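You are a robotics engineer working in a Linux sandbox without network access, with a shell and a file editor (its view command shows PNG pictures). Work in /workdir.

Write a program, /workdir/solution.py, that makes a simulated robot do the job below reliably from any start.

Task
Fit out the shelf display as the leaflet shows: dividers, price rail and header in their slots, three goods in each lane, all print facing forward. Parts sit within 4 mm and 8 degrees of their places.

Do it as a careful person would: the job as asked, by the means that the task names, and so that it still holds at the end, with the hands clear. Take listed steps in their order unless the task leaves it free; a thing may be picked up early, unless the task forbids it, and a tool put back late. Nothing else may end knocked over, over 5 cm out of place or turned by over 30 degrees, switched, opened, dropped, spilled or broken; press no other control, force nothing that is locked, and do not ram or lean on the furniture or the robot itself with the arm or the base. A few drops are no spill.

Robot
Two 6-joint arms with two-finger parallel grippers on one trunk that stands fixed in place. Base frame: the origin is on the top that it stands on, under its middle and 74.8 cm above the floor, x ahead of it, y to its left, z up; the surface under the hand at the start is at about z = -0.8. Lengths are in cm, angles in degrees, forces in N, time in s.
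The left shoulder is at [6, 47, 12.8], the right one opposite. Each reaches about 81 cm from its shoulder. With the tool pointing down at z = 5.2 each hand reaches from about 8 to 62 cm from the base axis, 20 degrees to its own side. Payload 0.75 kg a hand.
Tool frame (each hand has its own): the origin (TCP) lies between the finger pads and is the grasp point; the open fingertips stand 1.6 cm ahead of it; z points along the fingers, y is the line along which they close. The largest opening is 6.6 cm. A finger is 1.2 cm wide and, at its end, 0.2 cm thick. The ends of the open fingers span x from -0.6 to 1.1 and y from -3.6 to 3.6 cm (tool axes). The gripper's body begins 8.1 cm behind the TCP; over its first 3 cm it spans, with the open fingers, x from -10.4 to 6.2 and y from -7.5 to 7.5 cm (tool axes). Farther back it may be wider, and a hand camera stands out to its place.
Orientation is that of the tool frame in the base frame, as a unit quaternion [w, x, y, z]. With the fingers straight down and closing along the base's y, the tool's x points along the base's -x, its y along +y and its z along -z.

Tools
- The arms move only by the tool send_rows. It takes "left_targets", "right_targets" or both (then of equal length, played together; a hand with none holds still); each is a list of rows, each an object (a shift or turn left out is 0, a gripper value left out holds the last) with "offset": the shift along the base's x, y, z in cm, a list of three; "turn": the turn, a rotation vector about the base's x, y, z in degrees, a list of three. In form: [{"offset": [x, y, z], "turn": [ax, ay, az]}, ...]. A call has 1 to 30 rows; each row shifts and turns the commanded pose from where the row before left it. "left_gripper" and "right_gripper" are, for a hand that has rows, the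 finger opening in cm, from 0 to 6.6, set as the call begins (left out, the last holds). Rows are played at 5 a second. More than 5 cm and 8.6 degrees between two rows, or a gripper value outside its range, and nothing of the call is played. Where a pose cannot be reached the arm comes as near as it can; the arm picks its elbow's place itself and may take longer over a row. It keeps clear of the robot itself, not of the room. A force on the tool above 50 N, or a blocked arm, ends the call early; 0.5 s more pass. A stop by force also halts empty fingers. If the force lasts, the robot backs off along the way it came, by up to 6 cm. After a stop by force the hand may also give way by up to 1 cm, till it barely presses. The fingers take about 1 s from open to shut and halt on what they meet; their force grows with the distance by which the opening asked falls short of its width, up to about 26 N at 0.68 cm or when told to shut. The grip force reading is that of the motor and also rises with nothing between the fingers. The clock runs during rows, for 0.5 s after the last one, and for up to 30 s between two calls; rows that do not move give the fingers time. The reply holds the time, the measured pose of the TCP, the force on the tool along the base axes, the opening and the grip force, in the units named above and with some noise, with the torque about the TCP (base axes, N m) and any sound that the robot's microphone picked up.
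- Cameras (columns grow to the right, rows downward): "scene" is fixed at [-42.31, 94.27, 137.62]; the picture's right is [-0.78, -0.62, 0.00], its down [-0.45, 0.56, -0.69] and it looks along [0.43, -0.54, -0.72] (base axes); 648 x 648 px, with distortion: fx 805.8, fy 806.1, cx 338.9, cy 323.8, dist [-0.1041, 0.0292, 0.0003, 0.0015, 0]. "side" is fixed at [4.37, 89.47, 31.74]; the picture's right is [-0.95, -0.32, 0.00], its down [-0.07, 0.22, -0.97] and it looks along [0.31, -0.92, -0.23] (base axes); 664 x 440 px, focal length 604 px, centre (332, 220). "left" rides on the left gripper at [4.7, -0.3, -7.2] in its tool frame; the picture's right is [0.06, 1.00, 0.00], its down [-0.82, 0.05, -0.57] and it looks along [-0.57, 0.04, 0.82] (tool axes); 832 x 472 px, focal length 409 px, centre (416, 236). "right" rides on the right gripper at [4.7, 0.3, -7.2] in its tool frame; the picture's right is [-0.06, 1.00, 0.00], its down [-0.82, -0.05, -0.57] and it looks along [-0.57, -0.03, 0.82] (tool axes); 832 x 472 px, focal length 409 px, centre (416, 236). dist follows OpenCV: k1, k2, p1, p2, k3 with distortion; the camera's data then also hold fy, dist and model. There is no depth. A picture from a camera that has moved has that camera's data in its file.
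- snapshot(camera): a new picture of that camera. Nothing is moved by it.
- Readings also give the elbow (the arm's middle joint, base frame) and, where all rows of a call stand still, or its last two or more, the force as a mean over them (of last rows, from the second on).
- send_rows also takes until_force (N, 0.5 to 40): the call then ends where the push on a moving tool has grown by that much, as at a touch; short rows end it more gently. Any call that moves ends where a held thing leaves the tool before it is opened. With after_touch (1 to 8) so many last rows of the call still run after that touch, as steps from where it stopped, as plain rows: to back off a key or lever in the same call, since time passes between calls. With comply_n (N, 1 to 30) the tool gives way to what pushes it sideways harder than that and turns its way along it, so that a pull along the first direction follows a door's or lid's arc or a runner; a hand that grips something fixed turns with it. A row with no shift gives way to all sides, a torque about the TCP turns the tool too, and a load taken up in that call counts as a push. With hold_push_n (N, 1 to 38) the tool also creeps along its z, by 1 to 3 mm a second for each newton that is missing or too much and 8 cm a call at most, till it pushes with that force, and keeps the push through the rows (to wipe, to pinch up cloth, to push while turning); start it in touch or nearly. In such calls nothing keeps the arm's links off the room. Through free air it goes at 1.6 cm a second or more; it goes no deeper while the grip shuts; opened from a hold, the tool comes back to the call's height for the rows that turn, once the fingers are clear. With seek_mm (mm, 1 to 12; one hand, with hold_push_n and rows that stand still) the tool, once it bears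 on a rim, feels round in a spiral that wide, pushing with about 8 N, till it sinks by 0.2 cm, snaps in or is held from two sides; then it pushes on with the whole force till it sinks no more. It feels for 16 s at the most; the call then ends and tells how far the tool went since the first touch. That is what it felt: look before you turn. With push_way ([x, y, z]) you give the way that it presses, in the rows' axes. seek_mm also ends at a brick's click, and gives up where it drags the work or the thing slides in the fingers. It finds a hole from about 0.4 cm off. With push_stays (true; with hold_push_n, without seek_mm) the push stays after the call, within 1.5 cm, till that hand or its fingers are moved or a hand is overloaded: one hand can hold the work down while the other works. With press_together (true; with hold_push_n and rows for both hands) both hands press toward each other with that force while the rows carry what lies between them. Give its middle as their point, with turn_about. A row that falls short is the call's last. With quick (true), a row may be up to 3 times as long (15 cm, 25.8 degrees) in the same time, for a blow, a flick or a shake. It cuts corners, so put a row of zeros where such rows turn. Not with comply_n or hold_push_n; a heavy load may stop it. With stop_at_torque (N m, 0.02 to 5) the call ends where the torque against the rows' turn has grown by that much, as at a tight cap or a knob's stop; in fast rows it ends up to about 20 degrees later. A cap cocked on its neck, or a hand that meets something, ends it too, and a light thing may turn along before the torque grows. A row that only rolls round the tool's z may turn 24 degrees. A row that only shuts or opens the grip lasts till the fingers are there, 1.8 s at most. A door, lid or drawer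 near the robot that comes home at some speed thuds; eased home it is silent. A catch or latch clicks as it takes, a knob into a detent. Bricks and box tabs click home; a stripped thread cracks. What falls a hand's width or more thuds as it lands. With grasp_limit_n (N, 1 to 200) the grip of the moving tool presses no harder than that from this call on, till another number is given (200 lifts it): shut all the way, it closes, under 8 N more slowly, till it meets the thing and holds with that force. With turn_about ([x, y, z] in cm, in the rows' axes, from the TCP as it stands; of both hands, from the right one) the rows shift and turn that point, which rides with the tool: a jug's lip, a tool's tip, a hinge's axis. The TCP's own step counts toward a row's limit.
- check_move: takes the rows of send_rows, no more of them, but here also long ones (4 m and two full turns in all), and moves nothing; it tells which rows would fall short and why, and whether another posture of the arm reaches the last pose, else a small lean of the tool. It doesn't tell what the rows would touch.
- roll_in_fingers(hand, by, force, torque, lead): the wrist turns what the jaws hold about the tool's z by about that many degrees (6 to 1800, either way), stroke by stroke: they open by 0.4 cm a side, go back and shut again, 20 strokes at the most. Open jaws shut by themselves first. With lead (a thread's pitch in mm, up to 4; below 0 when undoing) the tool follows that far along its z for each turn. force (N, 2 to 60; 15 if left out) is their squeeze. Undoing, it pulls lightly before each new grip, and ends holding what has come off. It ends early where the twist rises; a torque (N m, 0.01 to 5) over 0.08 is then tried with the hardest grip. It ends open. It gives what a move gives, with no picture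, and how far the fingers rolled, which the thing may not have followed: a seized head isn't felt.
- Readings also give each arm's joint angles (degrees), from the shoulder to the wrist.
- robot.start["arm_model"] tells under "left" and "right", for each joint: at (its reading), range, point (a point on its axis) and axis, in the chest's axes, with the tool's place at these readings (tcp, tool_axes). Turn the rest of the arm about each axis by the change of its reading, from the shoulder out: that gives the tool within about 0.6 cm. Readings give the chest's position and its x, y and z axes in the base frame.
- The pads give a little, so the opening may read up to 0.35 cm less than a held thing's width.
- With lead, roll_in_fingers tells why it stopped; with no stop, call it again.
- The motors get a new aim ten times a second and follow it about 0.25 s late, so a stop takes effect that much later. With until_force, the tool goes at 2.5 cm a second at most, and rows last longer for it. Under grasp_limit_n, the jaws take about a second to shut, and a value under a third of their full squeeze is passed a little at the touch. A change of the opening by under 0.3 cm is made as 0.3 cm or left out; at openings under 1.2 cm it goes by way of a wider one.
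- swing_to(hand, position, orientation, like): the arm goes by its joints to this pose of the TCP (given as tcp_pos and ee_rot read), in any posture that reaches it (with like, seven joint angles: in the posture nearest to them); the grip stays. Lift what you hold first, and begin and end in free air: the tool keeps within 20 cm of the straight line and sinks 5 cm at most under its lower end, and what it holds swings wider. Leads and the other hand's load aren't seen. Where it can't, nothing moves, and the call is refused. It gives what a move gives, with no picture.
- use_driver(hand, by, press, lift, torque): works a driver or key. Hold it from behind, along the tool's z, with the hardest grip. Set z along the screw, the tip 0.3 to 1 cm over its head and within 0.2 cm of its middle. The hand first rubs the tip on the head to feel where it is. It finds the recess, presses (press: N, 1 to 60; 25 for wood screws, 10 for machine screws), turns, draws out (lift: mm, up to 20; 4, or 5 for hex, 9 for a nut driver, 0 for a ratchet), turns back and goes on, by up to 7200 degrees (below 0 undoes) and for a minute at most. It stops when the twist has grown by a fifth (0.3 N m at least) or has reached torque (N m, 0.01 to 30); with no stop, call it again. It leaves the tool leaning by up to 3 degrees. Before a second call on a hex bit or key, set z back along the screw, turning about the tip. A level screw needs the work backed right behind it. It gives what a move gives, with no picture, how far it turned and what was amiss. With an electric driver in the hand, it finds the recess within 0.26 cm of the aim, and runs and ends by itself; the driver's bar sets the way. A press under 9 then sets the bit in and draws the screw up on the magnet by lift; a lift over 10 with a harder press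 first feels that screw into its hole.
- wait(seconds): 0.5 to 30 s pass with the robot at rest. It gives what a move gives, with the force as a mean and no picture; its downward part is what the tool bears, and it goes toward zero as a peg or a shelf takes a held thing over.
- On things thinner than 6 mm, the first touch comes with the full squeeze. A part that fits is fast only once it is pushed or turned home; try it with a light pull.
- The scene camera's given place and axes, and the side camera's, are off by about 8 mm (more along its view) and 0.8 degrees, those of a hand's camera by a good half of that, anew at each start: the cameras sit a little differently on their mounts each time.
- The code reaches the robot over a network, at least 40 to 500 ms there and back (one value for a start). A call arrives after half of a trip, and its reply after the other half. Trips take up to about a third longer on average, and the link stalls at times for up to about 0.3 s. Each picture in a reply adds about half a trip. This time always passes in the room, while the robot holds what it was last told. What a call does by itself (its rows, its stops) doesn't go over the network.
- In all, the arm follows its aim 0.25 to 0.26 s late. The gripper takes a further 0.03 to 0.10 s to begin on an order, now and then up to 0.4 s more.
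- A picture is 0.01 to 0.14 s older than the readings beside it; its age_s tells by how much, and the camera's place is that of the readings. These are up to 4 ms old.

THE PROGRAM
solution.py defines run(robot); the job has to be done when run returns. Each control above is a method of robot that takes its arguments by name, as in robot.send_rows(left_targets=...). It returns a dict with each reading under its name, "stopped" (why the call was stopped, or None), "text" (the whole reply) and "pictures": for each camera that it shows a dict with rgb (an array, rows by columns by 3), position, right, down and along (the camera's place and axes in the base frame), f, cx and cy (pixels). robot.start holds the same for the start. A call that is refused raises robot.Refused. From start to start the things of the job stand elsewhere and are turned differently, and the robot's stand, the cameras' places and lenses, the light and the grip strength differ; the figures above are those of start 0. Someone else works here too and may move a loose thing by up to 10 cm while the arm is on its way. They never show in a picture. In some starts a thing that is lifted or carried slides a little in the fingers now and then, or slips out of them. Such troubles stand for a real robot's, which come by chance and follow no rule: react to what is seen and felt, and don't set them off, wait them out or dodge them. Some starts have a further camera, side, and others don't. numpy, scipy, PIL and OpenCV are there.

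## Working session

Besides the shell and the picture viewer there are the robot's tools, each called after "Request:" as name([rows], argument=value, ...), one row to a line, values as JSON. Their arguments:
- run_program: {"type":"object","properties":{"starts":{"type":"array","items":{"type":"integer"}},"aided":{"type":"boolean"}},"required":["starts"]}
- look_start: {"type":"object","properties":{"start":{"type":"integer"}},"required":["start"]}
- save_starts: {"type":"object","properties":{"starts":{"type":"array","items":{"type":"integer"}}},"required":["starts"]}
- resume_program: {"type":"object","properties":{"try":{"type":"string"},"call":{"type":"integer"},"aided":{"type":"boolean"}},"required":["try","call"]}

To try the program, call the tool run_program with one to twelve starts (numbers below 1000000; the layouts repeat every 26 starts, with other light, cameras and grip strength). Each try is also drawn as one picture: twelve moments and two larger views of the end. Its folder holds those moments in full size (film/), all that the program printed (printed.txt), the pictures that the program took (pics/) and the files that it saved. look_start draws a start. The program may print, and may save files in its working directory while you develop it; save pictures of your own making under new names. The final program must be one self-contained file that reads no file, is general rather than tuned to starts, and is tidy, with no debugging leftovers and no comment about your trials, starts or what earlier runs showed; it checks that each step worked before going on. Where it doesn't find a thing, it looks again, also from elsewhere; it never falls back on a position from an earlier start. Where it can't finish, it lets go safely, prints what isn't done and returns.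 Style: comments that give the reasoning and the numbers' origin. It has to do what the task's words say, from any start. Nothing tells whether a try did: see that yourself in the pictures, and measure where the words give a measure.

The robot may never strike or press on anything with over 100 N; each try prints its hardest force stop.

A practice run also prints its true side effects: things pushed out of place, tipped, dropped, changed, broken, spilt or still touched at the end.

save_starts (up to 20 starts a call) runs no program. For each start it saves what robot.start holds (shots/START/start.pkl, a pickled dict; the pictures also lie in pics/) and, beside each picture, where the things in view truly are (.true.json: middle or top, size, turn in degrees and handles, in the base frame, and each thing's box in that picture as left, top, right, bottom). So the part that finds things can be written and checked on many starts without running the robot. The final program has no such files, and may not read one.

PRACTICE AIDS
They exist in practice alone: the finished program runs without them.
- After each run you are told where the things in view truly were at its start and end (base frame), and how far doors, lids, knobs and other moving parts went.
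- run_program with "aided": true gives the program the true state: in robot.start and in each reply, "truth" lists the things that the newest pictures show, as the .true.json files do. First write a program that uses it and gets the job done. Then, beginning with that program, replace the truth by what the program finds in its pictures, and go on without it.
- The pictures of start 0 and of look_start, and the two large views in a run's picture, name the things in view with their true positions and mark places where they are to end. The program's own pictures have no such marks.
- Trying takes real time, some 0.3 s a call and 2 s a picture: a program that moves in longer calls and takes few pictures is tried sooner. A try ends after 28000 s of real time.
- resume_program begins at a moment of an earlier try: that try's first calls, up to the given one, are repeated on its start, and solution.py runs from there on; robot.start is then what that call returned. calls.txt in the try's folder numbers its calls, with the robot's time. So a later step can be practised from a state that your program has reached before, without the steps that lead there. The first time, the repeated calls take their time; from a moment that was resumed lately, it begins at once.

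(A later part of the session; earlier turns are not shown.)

```bash
cd /workdir/dev && cat src/e_calib.py src/f_things.py
```

```text
# ---------------------------------------------------------------------------
# Calibration. The joint readings are off by degrees and the cameras' mounts by
# millimetres, while a slot leaves half a millimetre of play. The slots of the
# display's base make a target from which all of these errors are found, together
# with the base's own place and size.
# ---------------------------------------------------------------------------

# The display's frame lies in the middle of the base's top, x to the back, y to the left.
# Sizes are those of the kit at scale 1, measured from rectified pictures; the whole kit
# is larger or smaller by one common factor, which the calibration finds.
LANE = 6.6
DIVIDER_LINES = (-1.5 * LANE, -0.5 * LANE, 0.5 * LANE, 1.5 * LANE)
RAIL_LINE, HEADER_LINE, BACK_BAR_HEIGHT = -8.096, 8.5, 2.0
BASE_HALF, BASE_THICKNESS = (9.4, 12.2), 1.6
# Each slot: its middle and its half sizes in x and y.
SLOTS = np.array([(x, y, 0, 1.048, 0.192) for y in DIVIDER_LINES for x in (-5, 5)]
                 + [(RAIL_LINE, y, 0, 0.204, 1.059) for y in (-LANE, LANE)]
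                 + [(HEADER_LINE, y, BACK_BAR_HEIGHT, 0.177, 1.044) for y in (-LANE, LANE)])

# How far the seats of an arm's joints and camera are likely to be off, in cm and degrees.
FLAW_SIZES = np.repeat([(0.25, 0.45), *[(0.06, 0.15)] * 5, (0.5, 0.5)], 3, axis=1)
FLAW_SIZES[range(6), JOINT_AXES] = 1.2, 0.7, 0.7, 4, 3, 4


def slot_edges():
    rows = []
    for x, y, z, a, b in SLOTS:
        corners = [(x + a, y + b, z), (x + a, y - b, z), (x - a, y - b, z), (x - a, y + b, z)]
        for start, end in zip(corners, corners[1:] + corners[:1]):
            is_long = norm(np.subtract(end, start)) > 1
            rows.append(along_edge(start, end, 6) if is_long else along_edge(start, end, 2, 0.45))
    return np.hsplit(np.vstack(rows), 2)


def finger_edges(gap):
    rows = []
    for first, count, inset in ((0, 8, 0.15), (2, 5, 0.25), (3, 8, 0.1)):
        start, end = FINGER_OUTLINE[first:first + 2] + [0, gap / 2, 0]
        rows += [along_edge(end, start, count, inset), along_edge(start * [1, -1, 1], end * [1, -1, 1], count, inset)]
    return np.hsplit(np.vstack(rows), 2)


def fit_camera(view, camera, points, tangents, reaches, usable, spread):
    """Move `camera` until the model's dark shapes lie on those in the picture."""
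    for reach in reaches:
        found, pixels, normals = view.find_edges(camera, points, tangents, reach, dark_inside)
        seen = view.lens.within(usable, view.lens.project(camera, points))
        edges = Edges(view, points[seen], found[seen], pixels[seen], normals[seen])
        fit = least_squares(lambda six: np.r_[edges.misfit(camera @ motion(six)), six / spread],
                            np.zeros(6), loss="soft_l1", f_scale=reach / 6)
        camera = camera @ motion(fit.x)
    return camera, edges


def slot_blobs(view):
    """Dark marks of a slot's size: their pixels, their places on the table, and which run along x."""
    grey = cv2.GaussianBlur(view.rgb.astype(np.float32).mean(2), (0, 0), 0.8)
    ground = cv2.morphologyEx(grey, cv2.MORPH_CLOSE, np.ones((15, 15)))
    dark = (grey < 0.75 * ground) & view.lens.free_area(view.arm.mount, view.gap)
    labels, _ = ndimage.label(dark, np.ones((3, 3)))
    camera, blobs = view.pose, []
    for number, box in enumerate(ndimage.find_objects(labels), 1):
        pixels = np.argwhere(labels[box] == number)[:, ::-1] + [box[1].start, box[0].start]
        if not 15 < len(pixels) < 900:
            continue
        rays = view.lens.rays(pixels) @ camera[:3, :3].T
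        spots = (origin(camera) - rays * (origin(camera)[Z] - 1.0) / rays[:, 2:])[:, :2]
        spread, axes = np.linalg.eigh(np.cov(spots.T))
        width, length = np.sqrt(12 * np.abs(spread))
        if 1.4 < length < 3.2 and 0.15 < width < 0.8:
            blobs.append((pixels.mean(0), complex(*spots.mean(0)), abs(axes[0, 1]) > 0.707))
    return [np.array(column) for column in zip(*blobs)]


def sight_base(view):
    """The camera's pose in the display's frame at scale 1 and the slots' edges, or None."""
    blobs = slot_blobs(view)
    if not blobs:
        return None
    pixels, spots, lengthwise = blobs
    model = SLOTS[:10, 0] + 1j * SLOTS[:10, 1]
    alike = lengthwise[:, None] == (SLOTS[:10, 3] > 1)
    best, best_gaps = 5.5, None
    for (i, k), (j, m) in itertools.combinations(np.argwhere(alike), 2):
        if i == j or k == m:
            continue
        factor = (spots[i] - spots[j]) / (model[k] - model[m])
        if 0.75 < abs(factor) < 1.3 and abs(np.angle(factor)) < 0.7:
            gaps = np.abs(spots[:, None] - spots[i] - factor * (model - model[k])) + 9 * ~alike
            score = np.maximum(0, 1 - (gaps.min(0) / 1.2) ** 2).sum()
            if score > best:
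                best, best_gaps = score, gaps
    if best_gaps is None:
        return None
    matched = np.flatnonzero(best_gaps.min(0) < 1.2)
    # Six divider slots alone would fit as well one lane over.
    if len(matched) < 7:
        return None
    _, rotation, offset = cv2.solvePnP(SLOTS[matched, :3], pixels[best_gaps.argmin(0)[matched]],
                                       view.lens.matrix, None)
    camera = inverse(motion(np.r_[offset.ravel(), np.degrees(rotation.ravel())]))
    usable = view.lens.free_area(view.arm.mount, view.gap)
    camera, edges = fit_camera(view, camera, *slot_edges(), (4, 2.5, 2), usable, 10.0)
    if len(edges.points) < 70 or np.median(np.abs(edges.misfit(camera))) > 0.45:
        return None
    return camera, edges


def sight_fingers(views):
    """The camera's pose in the tool's frame and its fingers' edges, or None.

    In the mean of several pictures everything but the fingers is blurred away.
    """
    view = copy.copy(views[0])
    view.rgb = np.mean([each.rgb for each in views], 0).astype(np.uint8)
    usable = np.zeros(view.rgb.shape[:2], bool)
    usable[8:-8, 8:-8] = True
    mount, edges = fit_camera(view, view.arm.given_mount, *finger_edges(view.gap), (60, 40, 25, 12, 5, 2.5), usable,
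                              np.array([1, 1, 1, 0.1, 0.1, 0.1]))
    return (mount, edges) if len(edges.points) > 0.8 * edges.sought and np.quantile(np.abs(edges.misfit(mount)), 0.8) < 1 else None


def condensed(camera, edges):
    """A sighting as joints, camera pose, and 6 x 7 weights that give the edges' misfit for a step from that pose."""
    misfit = edges.misfit(camera)
    slopes = np.array([edges.misfit(camera @ motion(step)) - misfit for step in 1e-3 * np.eye(6)]).T / 1e-3
    # Edges are good to half a pixel; stray ones count for little.
    weights = np.c_[slopes, misfit] / (0.5 + 2 * misfit**2)[:, None]
    return edges.view.joints, camera, np.linalg.qr(weights, mode="r")[:6]


def sighting_misfit(seen, weights, expected):
    return (np.einsum("...ab,...b->...a", weights[..., :6], difference(seen, expected)) + weights[..., 6]).ravel()


class Calibration:
    def __init__(self, arms):
        self.views, self.slots = {arm: [] for arm in arms}, {arm: [] for arm in arms}
        self.fingers = {}
        self.base = None  # x, y, z, heading and scale of the display

    def add(self, view):
        self.views[view.arm].append(view)
        sighting = sight_base(view)
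        if sighting is not None:
            self.slots[view.arm].append(condensed(*sighting))
            if self.base is None:
                pose = view.pose @ inverse(sighting[0])
                self.base = np.r_[origin(pose), heading(pose), 1.0]

    def misfit(self, values):
        """Take the base and the arms to be as `values` says, and tell how badly that fits."""
        self.base = values[:5]
        parts = [[(values[4] - 1) / 0.08], values[5:]]
        for arm, flaws in zip(self.slots, values[5:].reshape(-1, 7, 6)):
            arm.assume(flaws * FLAW_SIZES)
            if self.slots[arm]:
                joints, seen, weights = map(np.array, zip(*self.slots[arm]))
                cameras = inverse(shift(*values[:3]) @ turn(Z, values[3])) @ arm.tool_at(joints) @ arm.mount
                cameras[:, :3, 3] /= values[4]
                parts.append(sighting_misfit(seen, weights, cameras))
            if arm in self.fingers:
                parts.append(sighting_misfit(*self.fingers[arm][1:], arm.mount))
        return np.concatenate(parts)

    def solve(self):
        """Bring the arms' models up to date; gives the display's pose and scale."""
        for arm, views in self.views.items():
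            if views and (sighting := sight_fingers(views)):
                self.fingers[arm] = condensed(*sighting)
        values = np.r_[self.base, np.ravel([arm.flaws / FLAW_SIZES for arm in self.slots])]
        for loss in ("linear", "cauchy"):  # the second pass discounts a sighting that disagrees with the rest
            values = least_squares(self.misfit, values, x_scale="jac", loss=loss, f_scale=4, ftol=1e-4, max_nfev=60).x
        self.misfit(values)
        for view in itertools.chain(*self.views.values()):
            view.reckon_pose()
        for arm in self.fingers:
            grey = np.median([unit(view.finger_colour()) for view in self.views[arm]], 0)
            arm.lens.balance *= grey.mean() / grey
        return shift(*self.base[:3]) @ turn(Z, self.base[3]), self.base[4]


# ---------------------------------------------------------------------------
# The parts: their shapes, and how their poses are read from pictures. A part's
# frame lies in the middle of its foot, z up, the print facing -x. Sizes are for
# scale 1 and were measured in pictures unrolled onto the parts' faces.
# ---------------------------------------------------------------------------

SAMPLES = 1200


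def oval(half_x, half_y, label, power=2.0):
    """A rounded outline that has corners where a label ends, `label` degrees to either side of the front."""
    angles = np.radians(np.interp(np.arange(36), [0, 24, 36], [label - 180, 180 - label, 180 + label]))
    rays = np.c_[np.cos(angles), np.sin(angles)]
    return rays / norm(rays / [half_x, half_y], power, axis=1, keepdims=True)


def oblong(half_x, half_y):
    return np.array([(1, -1), (1, 1), (-1, 1), (-1, -1)]) * [half_x, half_y]


class Shape:
    """A skin stretched over level outlines, as samples of its faces and of its edges.

    `cover` tells, for a point of the skin, what share of it around there has the tint.
    """

    def __init__(self, tint, levels, cover):
        self.tint = tint
        rings = np.array([np.c_[outline, np.full(len(outline), z)] for z, outline in levels])
        count, corners = rings.shape[1], rings.reshape(-1, 3)
        faces = [[k * count + n for k, n in ((low, a), (low, (a + 1) % count), (low + 1, (a + 1) % count), (low + 1, a))]
                 for low in range(len(rings) - 1) for a in range(count)]
        faces += [list(range(count))[::-1], list(range(len(corners) - count, len(corners)))]
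        beside = {}
        for face in faces:
            middle = corners[face].mean(0)
            normal = unit(np.cross(*(corners[face[:2]] - middle)))
            beside.update({side: (middle, normal) for side in zip(face, np.roll(face, -1))})
        # Each edge is listed once for either face: point, tangent, then normal and cover of its own and the other face.
        rows = []
        for a, b in beside:
            samples = int(norm(corners[b] - corners[a]) / 0.45) + 1
            for row in along_edge(corners[b], corners[a], samples, 0.5 / samples):
                rows.append(np.concatenate([row, *([*normal, cover(*(0.98 * row[:3] + 0.02 * middle))]
                                                   for middle, normal in (beside[a, b], beside[b, a]))]))
        self.edges = np.array(rows)
        triangles = np.array([(middle, corners[a], corners[b]) for (a, b), (middle, _) in beside.items()])
        if tint == WHITE:
            triangles = triangles[-count:]  # only the top of a white part stands out
        areas = np.cross(triangles[:, 1] - triangles[:, 0], triangles[:, 2] - triangles[:, 0])
        random, total = np.random.default_rng(0), np.cumsum(norm(areas, axis=1))
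        picks = random.permutation(np.searchsorted(total, np.linspace(0, total[-1], SAMPLES // 2)))
        points = np.einsum("nk,nkd->nd", random.dirichlet([1, 1, 1], len(picks)), triangles[picks])
        # Each sample has a twin opposite, so that front and back are told apart by the very same spots.
        self.points, self.normals = (np.hstack([half, half * [-1, -1, 1]]).reshape(-1, 3)
                                     for half in (points, unit(areas[picks])))
        self.cover = np.array([cover(*point) for point in self.points])

    def outline(self, eye):
        """The edges that show from `eye`: points, tangents, and whether their inner side has the tint."""
        points, tangents, own, other = np.split(self.edges, [3, 6, 10], 1)
        sight = unit(eye - points)
        facing, beyond = (own[:, :3] * sight).sum(1), (other[:, :3] * sight).sum(1)
        shows = (facing > 0) & (beyond <= 0)
        # Besides the silhouette there are the rim of the top and the border of a label.
        shows |= (facing > 0.15) & (beyond > 0.15) & (own[:, Z] > 0.9) & (other[:, Z] < 0.1)
        shows |= (facing > 0.25) & (beyond > 0.25) & (own[:, 3] > 0.9) & (other[:, 3] < 0.3)
        return points[shows], tangents[shows], own[shows, 3] > 0.4


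CAN_LABEL, BOTTLE_LABEL = 62.7, 55.4


def box_cover(x, y, z):
    if x < -2.299:  # the front: a white wave under large white letters
        return 0.0 if z < 2.75 else 0.15 if 3.9 < z < 7.4 and abs(y) < 1.8 else 0.85
    return 0.0 if x > 2.299 and 0.65 < z < 3.65 and abs(y) < 2.15 else 1.0  # the back has a bar code


def can_cover(x, y, z):
    if 2.1 < z < 10.1 and np.degrees(np.arctan2(abs(y), -x)) < CAN_LABEL:
        return 0.5 if z < 4.3 else 0.15
    return float(z < 11.7)


def bottle_cover(x, y, z):
    return 0.1 if 3.2 < z < 7.65 and np.degrees(np.arctan2(abs(y), -x)) < BOTTLE_LABEL else float(z < 11.45)


def header_cover(x, y, z):
    return 0.35 if x < -0.149 and 13.7 < z < 16.3 and abs(y) < 8.8 else 1.0  # a line of white letters


def grasps(along, heights, spins, width, cost):
    """Grasps as rows of the pads' y and z, the hand's spin and tilt, the width between the pads and a cost.

    The hand tilts about the line along which the pads close, so they stay flat on the part.
    """
    y, z, spin, tilt = grid(along, heights, spins, np.arange(-90, 91, 10))
    return np.c_[y, z, spin, tilt, np.full(len(y), width), cost + (y / 6)**2]


class Kind:
    """What is the same for all parts of one sort."""

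    def __init__(self, name, count, shape, blocks, grasp_rows):
        self.name, self.count, self.shape = name, count, shape
        self.blocks = np.array(blocks, float)  # each: z range, half sizes in x and y, rounding
        self.bottom, self.height = self.blocks[0, 0], self.blocks[-1, 1]
        self.grasps = np.vstack(grasp_rows)


def panel(name, count, tint, length, height, tab_length, grasp_rows, cover=lambda x, y, z: 1.0):
    shape = Shape(tint, [(z, oblong(0.15, length / 2)) for z in (0, height)], cover)
    return Kind(name, count, shape, [(-tab_length, height, 0.15, length / 2, 0)], grasp_rows)


FACES, SIDES, AROUND = (90, -90), (0, 180), np.arange(0, 360, 15)
DIVIDER = panel("divider", 4, WHITE, 15.4, 5.0, 1.1, [grasps(np.linspace(-6, 6, 7), [3.4], FACES, 0.3, 0)])
RAIL = panel("price rail", 1, YELLOW, 20.4, 2.8, 1.1, [grasps(np.linspace(-8.8, 8.8, 9), [1.7], FACES, 0.3, 0)])
HEADER = panel("header", 1, RED, 20.4, 17.0, 3.0, [grasps(np.linspace(-8, 8, 9), [15.2], FACES, 0.3, 0)], header_cover)
BOX = Kind("box", 3, Shape(BLUE, [(z, oblong(2.3, 2.6)) for z in (0, 10)], box_cover), [(0, 10, 2.3, 2.6, 0)],
           [grasps([0], [7.3], SIDES, 5.2, 0), grasps([0], [7.3], FACES, 4.6, 0),
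            grasps([0], [5, 8.5], SIDES, 5.2, 0.7), grasps([0], [5, 8.5], FACES, 4.6, 0.7)])
CAN = Kind("can", 3, Shape(ORANGE, [(z, oval(2.34, 2.34, CAN_LABEL)) for z in (0.25, 4.3, 10.1)]
                           + [(z, oval(2.4, 2.4, CAN_LABEL)) for z in (11.7, 11.97)], can_cover),
           [(0, 12, 2.4, 2.4, 2.4)], [grasps([0], [9.7], AROUND, 4.8, 0), grasps([0], [6, 10.6], AROUND, 4.8, 0.7)])
BOTTLE = Kind("bottle", 3, Shape(GREEN, [(z, oval(2.23, 2.43, BOTTLE_LABEL, 3)) for z in (0.2, 3.2, 7.65, 8.7)]
                                 + [(z, oval(1.33, 1.33, BOTTLE_LABEL)) for z in (11.45, 13.35)], bottle_cover),
              [(0, 9.2, 2.25, 2.45, 1.5), (9.2, 10.8, 1.9, 2.0, 1.6), (10.8, 14.2, 1.33, 1.33, 1.33)],
              [grasps([0], [7.4], SIDES, 4.9, 0), grasps([0], [7.4], FACES, 4.5, 0), grasps([0], [12.5], AROUND, 2.65, 3)])
PANELS, GOODS = (DIVIDER, RAIL, HEADER), (BOX, CAN, BOTTLE)

# How far a pose may be from where it is thought to be. Each row is a likely step: a shift, then a turn.
STANDING = np.diag([1.5, 1.5, 0.15, 0.05, 0.05, 15])
SLOTTED = np.diag([1, 1, 0.2, 0.2, 1, 5])
MEASURED = np.diag([0.3, 0.3, 0.05, 0.05, 0.1, 1])


def held(hold):
    """The same for a part in the fingers, which can slide and swivel between the pads but do little else."""
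    pads = inverse(hold) @ shift(*PAD)
    axes = pads[:3, :3].T
    steps = np.block([[axes, 0 * axes], [np.radians(np.cross(origin(pads), axes)), axes]])
    return np.diag([0.7, 0.15, 0.7, 0.7, 7, 1.5]) @ steps


class Thing:
    def __init__(self, kind, pose, scale):
        self.kind, self.pose, self.scale = kind, pose, scale

    def solids(self, pose=None):
        pose = self.pose if pose is None else pose
        return [Solid.spanning(pose, (-a, a), (-b, b), (low, high), rounding)
                for low, high, a, b, rounding in self.kind.blocks * self.scale]

    def balls(self, pose):
        return np.vstack([solid.balls() for solid in self.solids(pose)])

    def grasps(self):
        """The tool's poses in the thing's frame, the widths between the pads and the costs."""
        y, z, spin, tilt, width, cost = self.kind.grasps.T
        poses = shift(0, y * self.scale, z * self.scale) @ turn(Z, spin) @ turn(Y, 180 - tilt) @ shift(*-PAD)
        return poses, width * self.scale, cost

    def points(self, count=40, pose=None):
        return place(self.pose if pose is None else pose, self.kind.shape.points[:count] * self.scale)

    def outline(self, pose):
        """A few dozen points along the thing's edges."""
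        edges = self.kind.shape.edges
        return place(pose, edges[::len(edges) // 30, :3] * self.scale)

    def matcher(self, views, screens, slack=0.0):
        """A function that tells for poses, from -1 to 1, how well the colours in the views bear them out.

        Without `slack` the poses are to be near the present one. With it they may be anywhere,
        and count as right if they are within about that many cm.
        """
        shape = self.kind.shape
        cover = shape.cover.clip(0.1, 0.9)
        # Log odds against a background that has the tint in one pixel of ten.
        plain, tinted = np.log([(1 - cover) / 0.9, cover / 0.1]) / np.log(9)
        evidence = []
        for view in views:
            # What is hidden is judged once, on a coarse net of rays.
            rows, columns = np.mgrid[6:view.lens.size[1]:12, 6:view.lens.size[0]:12]
            rays = view.lens.rays(np.c_[columns.ravel(), rows.ravel()])
            ends = place(view.pose, rays * (100 if slack else norm(self.points().mean(0) - origin(view.pose))))
            like = cv2.dilate(view.tinted(shape.tint), np.ones([2 * int(slack * view.lens.focal[0] / 70) + 1] * 2))
            clear = cv2.resize(np.float32(view.sees(ends, screens).reshape(rows.shape)), like.shape[::-1])
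            evidence.append((view, like, clear * view.area[::2, ::2]))

        def match(poses, count):
            points, normals = self.points(count, poses), shape.normals[:count] @ np.swapaxes(poses[..., :3, :3], -1, -2)
            total, weight = 0, np.full(points.shape[:-1], 1e-6)
            for view, like, clear in evidence:
                column, row = np.moveaxis(np.clip(view.project(points) + 0.5, 0, view.lens.size - 1).astype(int) // 2, -1, 0)
                # Seen at a glancing angle, a face mirrors the room and loses its colour.
                shown = clear[row, column] * np.maximum((unit(origin(view.pose) - points) * normals).sum(-1) - 0.15, 0)**2
                total, weight = total + shown * like[row, column], weight + shown
            known = np.minimum(8 * weight, 1)
            return (known * (plain[:count] + (tinted - plain)[:count] * total / weight)).sum(-1) / (known.sum(-1) + 0.1 * count)

        return match

    def edges_in(self, view, screens, reach):
        camera = inverse(self.pose) @ view.pose
        points, tangents, tinted = self.kind.shape.outline(origin(camera) / self.scale)
        seen = view.sees(place(self.pose, points * self.scale), screens)
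        points, tangents, tinted = points[seen] * self.scale, tangents[seen], tinted[seen, None]
        if len(points) < 8:
            return None
        tint = self.kind.shape.tint

        def strength(profiles):
            light = profiles.min(-1) + 1
            like = np.where(tinted & (tint != WHITE), likeness(profiles, tint),
                            likeness(profiles, WHITE) * light / light.max(1, keepdims=True))
            return norm(slope(profiles), axis=-1) / 2.5 * np.roll(like, 3, 1) * (1 - 0.6 * np.roll(like, -3, 1))

        pixels = reach * view.lens.focal[0] / norm(points - origin(camera), axis=1).mean()
        return Edges(view, points, *view.find_edges(camera, points, tangents, max(round(pixels), 2), strength))

    def fit(self, views, spread, screens, farthest=0.7):
        """Move the thing's edges onto those in the views, up to `farthest` cm off. Gives the share that agree."""
        prior, step, agreement = self.pose, np.zeros(6), 0.0
        for reach in np.geomspace(farthest, 0.15, 3 + int(2 * farthest)):
            found = [edges for view in views if (edges := self.edges_in(view, screens, reach))]
            if not found:
                break
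            cameras = [inverse(prior) @ edges.view.pose for edges in found]
            depths = np.concatenate([norm(edges.points - origin(camera), axis=1) / edges.view.lens.focal[0]
                                     for edges, camera in zip(found, cameras)])

            def misfit(six):
                back = inverse(motion(six @ spread))
                return depths * np.concatenate([edges.misfit(back @ camera) for edges, camera in zip(found, cameras)])

            off = misfit(step)
            slopes = np.array([misfit(step + nudge) - off for nudge in 1e-3 * np.eye(6)]) / 1e-3
            for _ in range(4):  # Gauss-Newton steps, with less weight on stray edges
                weighted = slopes / (1 + (4 * off / reach) ** 2) / 0.12**2
                step -= np.linalg.solve(weighted @ slopes.T + np.eye(6), weighted @ off + step)
                off = misfit(step)
            self.pose = prior @ motion(step @ spread)
            agreement = (np.abs(off) < 0.13).sum() / sum(edges.sought for edges in found)
        return agreement

    def locate(self, views, spread, screens, spins=(0,)):
        """Find the pose from a rough one, by colours and then by edges, trying it spun by each of the angles.

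        Gives how well it fits, from 0 to 1, and by how much that beats the best pose that faces another way.
        """
        views = sorted(views, key=lambda view: -view.sees(self.points(), screens).mean()
                       / norm(origin(view.pose) - origin(self.pose)))[:6]
        screens = [solid for solid in screens
                   if any(solid.grown(2).hides(origin(view.pose), self.points()).any() for view in views)]
        match = self.matcher(views, screens)
        trials = []
        for rough in self.pose @ turn(Z, np.array(spins)):
            self.pose = climb(match, rough, spread)
            agreement = self.fit(views, spread, screens, 1.8 if self.kind is HEADER else 0.7)
            trials.append(((agreement + 2 * match(self.pose, SAMPLES)) / 3, self.pose))
        merit, self.pose = max(trials, key=lambda trial: trial[0])
        return merit, merit - max([0] + [other for other, pose in trials if norm(rotation_between(pose, self.pose)) > 20])


def climb(match, pose, spread):
    """A pose near the given one that matches well, by ever narrower random trials."""
    mean, width, random = np.zeros(6), 0.6, np.random.default_rng(0)
    for _ in range(4):
        steps = np.vstack([mean, mean + width * random.normal(size=(60, 6))])
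        trials = shift(*(steps @ spread)[:, :3].T)
        trials[:, :3, :3] = Rotation.from_rotvec((steps @ spread)[:, 3:], degrees=True).as_matrix()
        best = steps[np.argsort(0.002 * (steps**2).sum(1) - match(pose @ trials, 150))[:8]]
        mean, width = best[0], 0.7 * best.std(0) + 0.25 * width
    return pose @ motion(mean @ spread)
```

```bash
cd /workdir/dev && cat src/g_scene.py src/h_move.py src/i_find.py
```

```text
# ---------------------------------------------------------------------------
# What is known of the room. The bench's frame is the display's, let down onto the table.
# ---------------------------------------------------------------------------

# Where to search, as x and y ranges on the bench: goods stand to the right and in front, racks to the left.
GOODS_ZONE, RACK_ZONE = ((-37, 34), (-56, 17)), ((-14, 20), (17, 43))
LEAFLET_LEAN = 28.0


class Scene:
    def __init__(self, arms):
        self.arms, self.things = arms, []
        self.display, self.scale = shift(34, -3, 1.2), 1.0  # only where to look first: between the arms
        base = np.eye(4)
        self.robot = [Solid.spanning(base, (-5.5, 5.5), (-5.5, 5.5), (0, 12), 5.0),
                      Solid.spanning(base, (-30, 3), (-6, 6), (12, 90), 2.0)]
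        for arm in arms:
            foot = shift(*arm.shoulder[:2])
            self.robot += [Solid.spanning(foot, (-20, 7.5), (-7.5, 7.5), (0, 8.5), 7.0),
                           Solid.spanning(foot, (-21, 10.5), (-10.5, 10.5), (-1, 1.2))]
        # Until the display is found, the arms stay above and inside of anything the bench may hold.
        self.bounds = [Solid.spanning(base, (27, 70), (-40, 45), (-5, 21.5)),
                       Solid.spanning(base, (-10, 70), (-38, 38), (-5, 15.5)),
                       Solid.spanning(base, (51, 90), (-45, 30), (-5, 29)),
                       Solid.spanning(base, (62, 90), (-90, 90), (-5, 90)),
                       Solid.spanning(base, (-40, 20), (-70, -55), (31, 90))]
        self.unexplored, self.fittings, self.goods_layer = [], [], []

    @property
    def bench(self):
        return self.display @ shift(z=-BASE_THICKNESS * self.scale)

    def furnish(self):
        """Lay out the room around the display; the base is screwed to the middle of the table."""
        display, bench, scale = self.display, self.bench, self.scale
        deep, wide = np.multiply(BASE_HALF, scale)
        self.bounds = [Solid.spanning(bench, (-40, 40), (-60, 60), (-5, 0)),       # table
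                       Solid.spanning(bench, (36, 60), (-90, 90), (0, 90)),        # back wall
                       Solid.spanning(bench, (-60, 60), (-90, -59), (0, 90)),      # right wall
                       Solid.spanning(bench, (-90, -16), (-70, -56), (30, 90))]    # the sign on it
        self.goods_layer = [Solid.spanning(bench, *GOODS_ZONE, (0, BOTTLE.height * scale))]
        self.unexplored = [*self.goods_layer,
                           Solid.spanning(bench, (-16, 16), (15, 42), (0, 8)),
                           Solid.spanning(bench, (9, 15), (16, 42), (0, 21 * scale)),
                           Solid.spanning(bench @ shift(11.5) @ turn(Y, LEAFLET_LEAN), (0, 12), (-31, 28), (0, 33))]
        # A hair lower than they are, so that they don't hide the foot of what stands on them.
        self.fittings = [Solid.spanning(display, (-deep, deep), (-wide, wide), (-2, -0.1)),
                         Solid.spanning(display, *np.multiply([(7.8, 9.4), (-9, 9), (0, BACK_BAR_HEIGHT - 0.1)], scale))]

    def other(self, arm):
        return self.arms[1 - self.arms.index(arm)]

    def holder(self, thing):
        return next((arm for arm in self.arms if arm.load is thing), None)

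    def screens(self, *left_out):
        """What can be in the way of a look, the arms apart."""
        return self.robot + self.fittings + [solid for thing in self.things if thing not in left_out for solid in thing.solids()]

    def obstacles(self, *left_out):
        return self.bounds + self.unexplored + self.screens(*left_out)

    def around(self, arm):
        """All that the arm has to keep clear of."""
        return self.obstacles(arm.load) + self.other(arm).solids()


# ---------------------------------------------------------------------------
# Getting about: routes that keep clear of everything, and places to look from.
# ---------------------------------------------------------------------------

MARGIN = 1.6  # a moving arm strays about a centimetre from its path
SWAY = np.array([0.8, 0.8, 0.6, 0.5, 0.5, 0.45])  # about how many cm the hand moves for a degree of each joint
PARKED = {"left": np.array([-10, 5, 65, 0, 100, 0.0]), "right": np.array([10, 5, 65, 0, 100, 0.0])}  # high, to the side


def travel(first, second):
    return norm((second - first) * SWAY, axis=-1)


class Mover:
    def __init__(self, scene):
        self.scene, self.random = scene, np.random.default_rng(0)

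    def waypoints(self, arm, ends, count):
        """Postures between and above the two ends."""
        tools = arm.tool_at(ends)
        share = self.random.uniform(-0.1, 1.1, (count, 1)).clip(0, 1)
        stray = self.random.normal(size=(count, 6)) * self.random.uniform(0, 1, (count, 1))
        rise = self.random.uniform(0, 24, count)
        poses = turn(Z, 70 * stray[:, 3]) @ tools[(share[:, 0] > self.random.uniform(size=count)).astype(int)]
        poses[:, :3, 3] = origin(tools[0]) + share * (origin(tools[1]) - origin(tools[0])) + stray[:, :3] * [10, 10, 0]
        raised = shift(z=np.array([3, 6, 10, 14, 18]))[:, None] @ tools
        backed = tools @ shift(z=-np.array([4, 8, 13]))[:, None]
        poses = np.concatenate([*raised, *backed, shift(z=rise) @ poses])
        mixed = ends[0] + share * (ends[1] - ends[0]) + 20 * stray - np.outer(rise, [0, 1, 0, 0, 0, 0])
        return np.vstack([arm.joints_for(poses), mixed[::2]])

    def route(self, arm, goal, solids):
        """Postures that lead to `goal`, or None: A* over random waypoints, each leg checked when it comes up."""
        ends = np.array([arm.joints, goal])
        load = None if arm.load is None else arm.load.balls(arm.hold)
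        tight = arm.rooms(ends, solids, arm.gap, load)
        upward = arm.tool_at(ends)[:, 2, :3]

        def allowed(joints):
            # Near an end that is itself in a tight spot, less than the margin has to do.
            gone = np.sqrt(np.cumsum(((joints[:, None] - ends) * SWAY)**2, -1))[..., [1, 2, 5]]
            needed = np.minimum(MARGIN, (tight - 0.2 + gone * [0.01, 0.04, 0.07]).min(1))
            fine = (arm.rooms(joints, solids, arm.gap, load) > needed).all(-1)
            if load is not None:  # tipping a load more than need be would twist it in the fingers
                tipped = norm(arm.tool_at(joints)[:, None, 2, :3] - upward, axis=-1).sum(1)
                fine &= tipped < norm(upward[0] - upward[1]) + 0.5
            return fine

        for count in (0, 80, 400):
            nodes = self.waypoints(arm, ends, count)
            nodes = nodes[joint_room(nodes) > 2]
            nodes = np.vstack([ends, nodes[allowed(nodes)]]) if len(nodes) else ends
            apart = travel(nodes[:, None], nodes)
            queue, reached = [(0.0, 0.0, 0, 0)], {}
            for _ in range(60 + 5 * count):
                while queue and queue[0][2] in reached:
                    heapq.heappop(queue)
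                if not queue:
                    break
                _, cost, node, before = heapq.heappop(queue)
                if not allowed(np.linspace(nodes[before], nodes[node], int(apart[before, node] / 1.5) + 2)).all():
                    continue
                reached[node] = [*reached.get(before, []), nodes[node]]
                if node == 1:
                    return reached[node][1:]
                for other in set(range(len(nodes))) - set(reached):
                    further = cost + apart[node, other] + 4
                    heapq.heappush(queue, (further + 1.3 * apart[other, 1] + 4 * (other != 1), further, other, node))
        return None

    def go(self, arm, goal):
        """Take the arm to a posture, over the goods if it can: one of them may have been moved unseen."""
        scene, other = self.scene, self.scene.other(arm)
        load = None if arm.load is None else arm.load.balls(arm.hold)
        above = arm.room(np.array([arm.joints, goal]), scene.goods_layer, arm.gap, load).min() > 0.8
        route = self.route(arm, goal, scene.around(arm) + scene.goods_layer * int(above))
        if route is None and other.load is None and travel(goal, PARKED[arm.side]) > 0:
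            self.park(other)
        route = route or self.route(arm, goal, scene.around(arm))
        if route is None:
            raise Setback(f"the {arm.side} arm finds no free way")
        for joints in route:
            arm.sweep(joints, 3.0 if arm.load is None else 2.2)

    def park(self, arm):
        if travel(arm.joints, PARKED[arm.side]) > 3:
            self.go(arm, PARKED[arm.side])

    def make_room(self, arm, tools):
        """Send the other arm away if it is near where this one is going to work."""
        other = self.scene.other(arm)
        load = None if arm.load is None else arm.load.balls(arm.hold)
        if other.load is None and arm.room(arm.joints_for(tools), other.solids(), WIDEST, load).min() < FAR:
            self.park(other)

    def viewpoint(self, arm, points, distance, elevation=(35, 85), azimuth=(0, 360), earlier=(), subject=None,
                  keep_off=(), haste=1.0):
        """The posture from which the camera best sees `points`, or None.

        The ranges say from where to look; directions other than those of the `earlier`
        views are preferred, and so is a short way there, the more the greater the `haste`.
        """
        count, centre = 4000, points.mean(0)
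        spread = [self.random.uniform(*limits, count)
                  for limits in (azimuth, elevation, distance, (0, 360), (-20, 0), (-12, 12))]
        cameras = (shift(*centre) @ turn(Z, spread[0]) @ turn(Y, -90 - spread[1]) @ shift(z=-spread[2])
                   @ turn(Z, spread[3]) @ turn(X, spread[4]) @ turn(Y, spread[5]))
        joints = arm.joints_for(cameras @ inverse(arm.mount), passes=0)
        usable = np.flatnonzero(joint_room(joints) > 3)[:600]
        cameras, joints = cameras[usable], joints[usable]
        area = cv2.erode(arm.lens.free_area(arm.mount, arm.gap).astype(np.uint8), np.ones((31, 31))) > 0
        seen = arm.lens.within(area, arm.lens.project(cameras, points))
        seen &= in_sight([*self.scene.screens(subject), *self.scene.other(arm).solids(), *keep_off],
                         origin(cameras)[:, None], points)
        fresh = np.full(len(joints), 0.9)
        for view in earlier:
            fresh = np.minimum(fresh, norm(unit(origin(cameras) - centre) - unit(origin(view.pose) - centre), axis=-1))
        score = 2 * seen.mean(1) + fresh - haste * travel(arm.joints, joints) / 250
        order = [k for k in np.argsort(-score) if seen[k].mean() > 0.25]
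        solids = [*self.scene.around(arm), *self.scene.goods_layer, *keep_off]
        for first in range(0, len(order), 40):
            some = joints[order[first:first + 40]]
            free = arm.room(some, solids, arm.gap) > MARGIN + 0.6
            if free.any():
                return some[free.argmax()]
        return None

    def snap(self, arm):
        picture = arm.link.robot.snapshot(camera=arm.side)["pictures"][arm.side]
        return View(arm, picture, arm.gap, self.scene.other(arm).solids())

    def look(self, arm, points, distance, **wishes):
        """Go where the points can be seen and take a picture; a list of that one view, or of none."""
        if arm.gap < WIDEST - 0.4:
            arm.grip(WIDEST)
        for _ in range(2):
            joints = self.viewpoint(arm, points, distance, **wishes)
            if joints is not None:
                with suppress(Setback):
                    self.go(arm, joints)
                    return [self.snap(arm)]
        return []


# ---------------------------------------------------------------------------
# Finding the display, the leaflet and the parts.
# ---------------------------------------------------------------------------

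FAIR_FIT = 0.33  # parts fit their pictures by 0.4 to 0.9, look-alikes by less than 0.3
CLEAR_LEAD = 0.025  # about half of what print in plain view adds to the fit
SPINS = np.arange(0, 360, 30)


def warmth_step(views, screens, points, inward):
    """How much warmer in hue the pictures are just inside rows of points than just outside."""
    total, count = 0, 3
    for view in views:
        inner, outer = (view.colours(view.project(points + side * inward)) + 1 for side in (1, -1))
        step = inner @ [1, 0, -1] / inner.sum(-1) - outer @ [1, 0, -1] / outer.sum(-1)
        seen = view.sees(points, screens)
        total, count = total + (seen * np.clip(step, -0.04, 0.04)).sum(-1), count + seen.sum(-1)
    return total / count


def sight_leaflet(views, bench, screens):
    """The leaflet as a block, or None. It is a leaning card of cream paper on a bluish table."""
    x, spin = grid(np.arange(10, 22, 0.25), np.arange(-8, 8.1))
    feet = bench @ shift(x) @ turn(Z, spin) @ turn(Y, LEAFLET_LEAN)
    steps = warmth_step(views, screens, place(feet, np.outer(np.arange(-12, 13), [0, 1, 0])), 0.3 * bench[:3, X])
    foot, clearest, ends = feet[steps.argmax()], [steps.max()], []
    for side in (-1, 1):
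        y = side * np.arange(11, 34, 0.2)
        steps = warmth_step(views, screens, place(foot @ shift(y=y), np.outer(np.arange(1, 20), [0, 0, 1])),
                            -0.3 * side * foot[:3, Y])
        clearest.append(steps.max())
        ends.append(y[steps.argmax()])
    # The sheet has the proportions of A4. Its left end, away from all work, needn't be clear.
    width = np.clip(ends[1] - ends[0], 38, 46) if clearest[2] > 0.015 else 46
    return Solid.spanning(foot, (-0.2, 16), (ends[0] - 0.2, ends[0] + width), (0, 0.72 * width)) if min(clearest[:2]) > 0.015 else None


class Finder:
    def __init__(self, scene, mover):
        self.scene, self.mover = scene, mover

    def calibrate(self):
        """Look at the base from six sides with each hand. Gives the views."""
        scene, calibration = self.scene, Calibration(self.scene.arms)
        for wanted, arm in itertools.product((2, 6), scene.arms):
            for _ in range(10):
                if len(calibration.slots[arm]) < wanted:
                    slots = place(scene.display, SLOTS[:, :3] * scene.scale)
                    for view in self.mover.look(arm, slots, (24, 45), elevation=(48, 88),
                                                earlier=calibration.views[arm], haste=wanted < 3):
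                        calibration.add(view)
            if len(calibration.slots[arm]) < wanted - 1:
                raise Setback(f"the {arm.side} camera does not find the display's base")
            self.mover.park(arm)
            scene.display, scene.scale = calibration.solve()
            if all(calibration.slots.values()):  # one arm alone leaves the display some centimetres off
                scene.furnish()
        return list(itertools.chain(*calibration.views.values()))

    def survey(self):
        scene, (left, right) = self.scene, self.scene.arms
        views = self.calibrate()
        views = self.search((HEADER, RAIL, DIVIDER), RACK_ZONE, views, 3)
        for thing in scene.things:
            length = thing.kind.blocks[0, 3] * thing.scale - 0.6
            scene.fittings.append(Solid.spanning(thing.pose, (-2.2, 2.2), (-length, length), (-4, -0.15)))  # its rack
        views = self.search((BOX, BOTTLE, CAN), GOODS_ZONE, views, 2)
        corner = place(scene.bench, np.stack(grid([14, 20], [-30, -22, -14, 0], [0, 10]), -1))
        for arm in (right, right, left, right, left):
            views += self.mover.look(arm, corner, (28, 45), azimuth=(120, 260), earlier=views[-3:])
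            if leaflet := sight_leaflet(views, scene.bench, scene.screens()):
                scene.fittings.append(leaflet)
                scene.unexplored = []
                return
        raise Setback("the leaflet is not found")

    def missing(self, kind):
        return kind.count - sum(thing.kind is kind for thing in self.scene.things)

    def idle_arms(self, point):
        """The arms that hold nothing, the nearer one to the point first."""
        return sorted((arm for arm in self.scene.arms if arm.load is None), key=lambda arm: norm(arm.shoulder - point))

    def look(self, points, distance, **wishes):
        for arm in self.idle_arms(points.mean(0)):
            if views := self.mover.look(arm, points, distance, **wishes):
                return views
        return []

    def search(self, kinds, zone, views, times):
        """Look over the zone, each spot so many times and then more often, till no part of these kinds is missing."""
        scene, views = self.scene, list(views)
        spots = place(scene.bench, np.stack(grid(*(np.arange(low + 2, high, 4) for low, high in zone), [5]), -1))
        spots = spots[room_among(scene.screens() + scene.unexplored[-1:], spots[:, None], 0) > 0]
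        near = norm(spots[:, None] - spots, axis=-1) < 14
        tried = np.zeros(len(spots))
        for wanted in range(times, times + 4):
            for _ in range(10):
                need = np.maximum(wanted - tried - sum(view.sees(spots, scene.screens()) * 1 for view in views), 0)
                if (near @ need).max() < 6:
                    break
                patch = near[(near @ need).argmax()]
                tried += 0.3 * patch  # so that spots which nothing can see are given up
                views += self.look(spots[patch & (need > 0)], (26, 42), elevation=(45, 75), earlier=views[-3:])
            for kind in kinds:
                self.discover(kind, zone, views)
            if not any(map(self.missing, kinds)):
                return views
        raise Setback("not found: " + ", ".join(f"{self.missing(kind)} x {kind.name}" for kind in kinds if self.missing(kind)))

    def discover(self, kind, zone, views):
        """Add to the scene the missing parts of this kind that the views show in the zone."""
        scene = self.scene
        if not self.missing(kind):
            return
        if kind in GOODS:
            poses = scene.bench @ shift(*grid(*(np.arange(*span, 1.5) for span in zone)))
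        else:  # the racks hold the panels as high, and about the same way round, as the display does
            steps = (1.5, 0.4) if kind is DIVIDER else (0.4, 1.5)
            x, y, spin = grid(*(np.arange(*span, step) for span, step in zip(zone, steps)), np.arange(-6, 7, 3))
            poses = (scene.display @ shift(x, y, BACK_BAR_HEIGHT * scene.scale * (kind is HEADER))
                     @ turn(Z, spin + 90 * (kind is DIVIDER)))
        views = [view for view in views if view.sees(origin(poses[::7])).any()]
        scores = Thing(kind, poses[0], scene.scale).matcher(views, scene.screens(), 0.4)(poses, 40)
        for _ in range(self.missing(kind) + 3):
            taken = [solid for thing in scene.things for solid in thing.solids()]
            scores[room_among(taken, origin(poses)[:, None], 0) < 2] = 0
            if not self.missing(kind) or scores.max() < 0.2:
                break
            thing = Thing(kind, poses[scores.argmax()], scene.scale)
            scores[room_among(thing.solids(), origin(poses)[:, None], 0) < 1] = 0
            if self.locate(thing, views)[0] > FAIR_FIT and room_among(taken, thing.points(), 0) > 0.1:
                scene.things.append(thing)

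    def locate(self, thing, views):
        if thing.kind in GOODS:
            return thing.locate(views, STANDING, self.scene.screens(thing), SPINS)
        return thing.locate(views, SLOTTED, self.scene.screens(thing))

    def inspect(self, thing):
        """Measure a standing part afresh, from two sides or more until its front is certain."""
        views, known, merit = [], thing.pose, 0
        for attempt in range(5):
            front = heading(thing.pose) + 180
            azimuth = (front - 60, front + 60) if thing.kind in GOODS and attempt % 2 == 0 else (0, 360)
            fresh = self.look(thing.points(), (18, 34), elevation=(35, 65), azimuth=azimuth, earlier=views, subject=thing)
            views += fresh
            if fresh and len(views) > 1:
                thing.pose = known
                merit, lead = self.locate(thing, views)
                if merit < FAIR_FIT - 0.15 or merit > FAIR_FIT and lead > CLEAR_LEAD:
                    break
        if merit < FAIR_FIT:
            thing.pose = known
            self.lose(thing)

    def lose(self, thing):
        """Search for a part that is not where it was, first nearby."""
        self.scene.things.remove(thing)
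        x, y, _ = origin(inverse(self.scene.bench) @ thing.pose)
        try:
            self.search([thing.kind], ((x - 13, x + 13), (y - 13, y + 13)), [], 2)
        except Setback:
            self.search([thing.kind], GOODS_ZONE if thing.kind in GOODS else RACK_ZONE, [], 2)
        raise Setback(f"a {thing.kind.name} was not where it had been")
```

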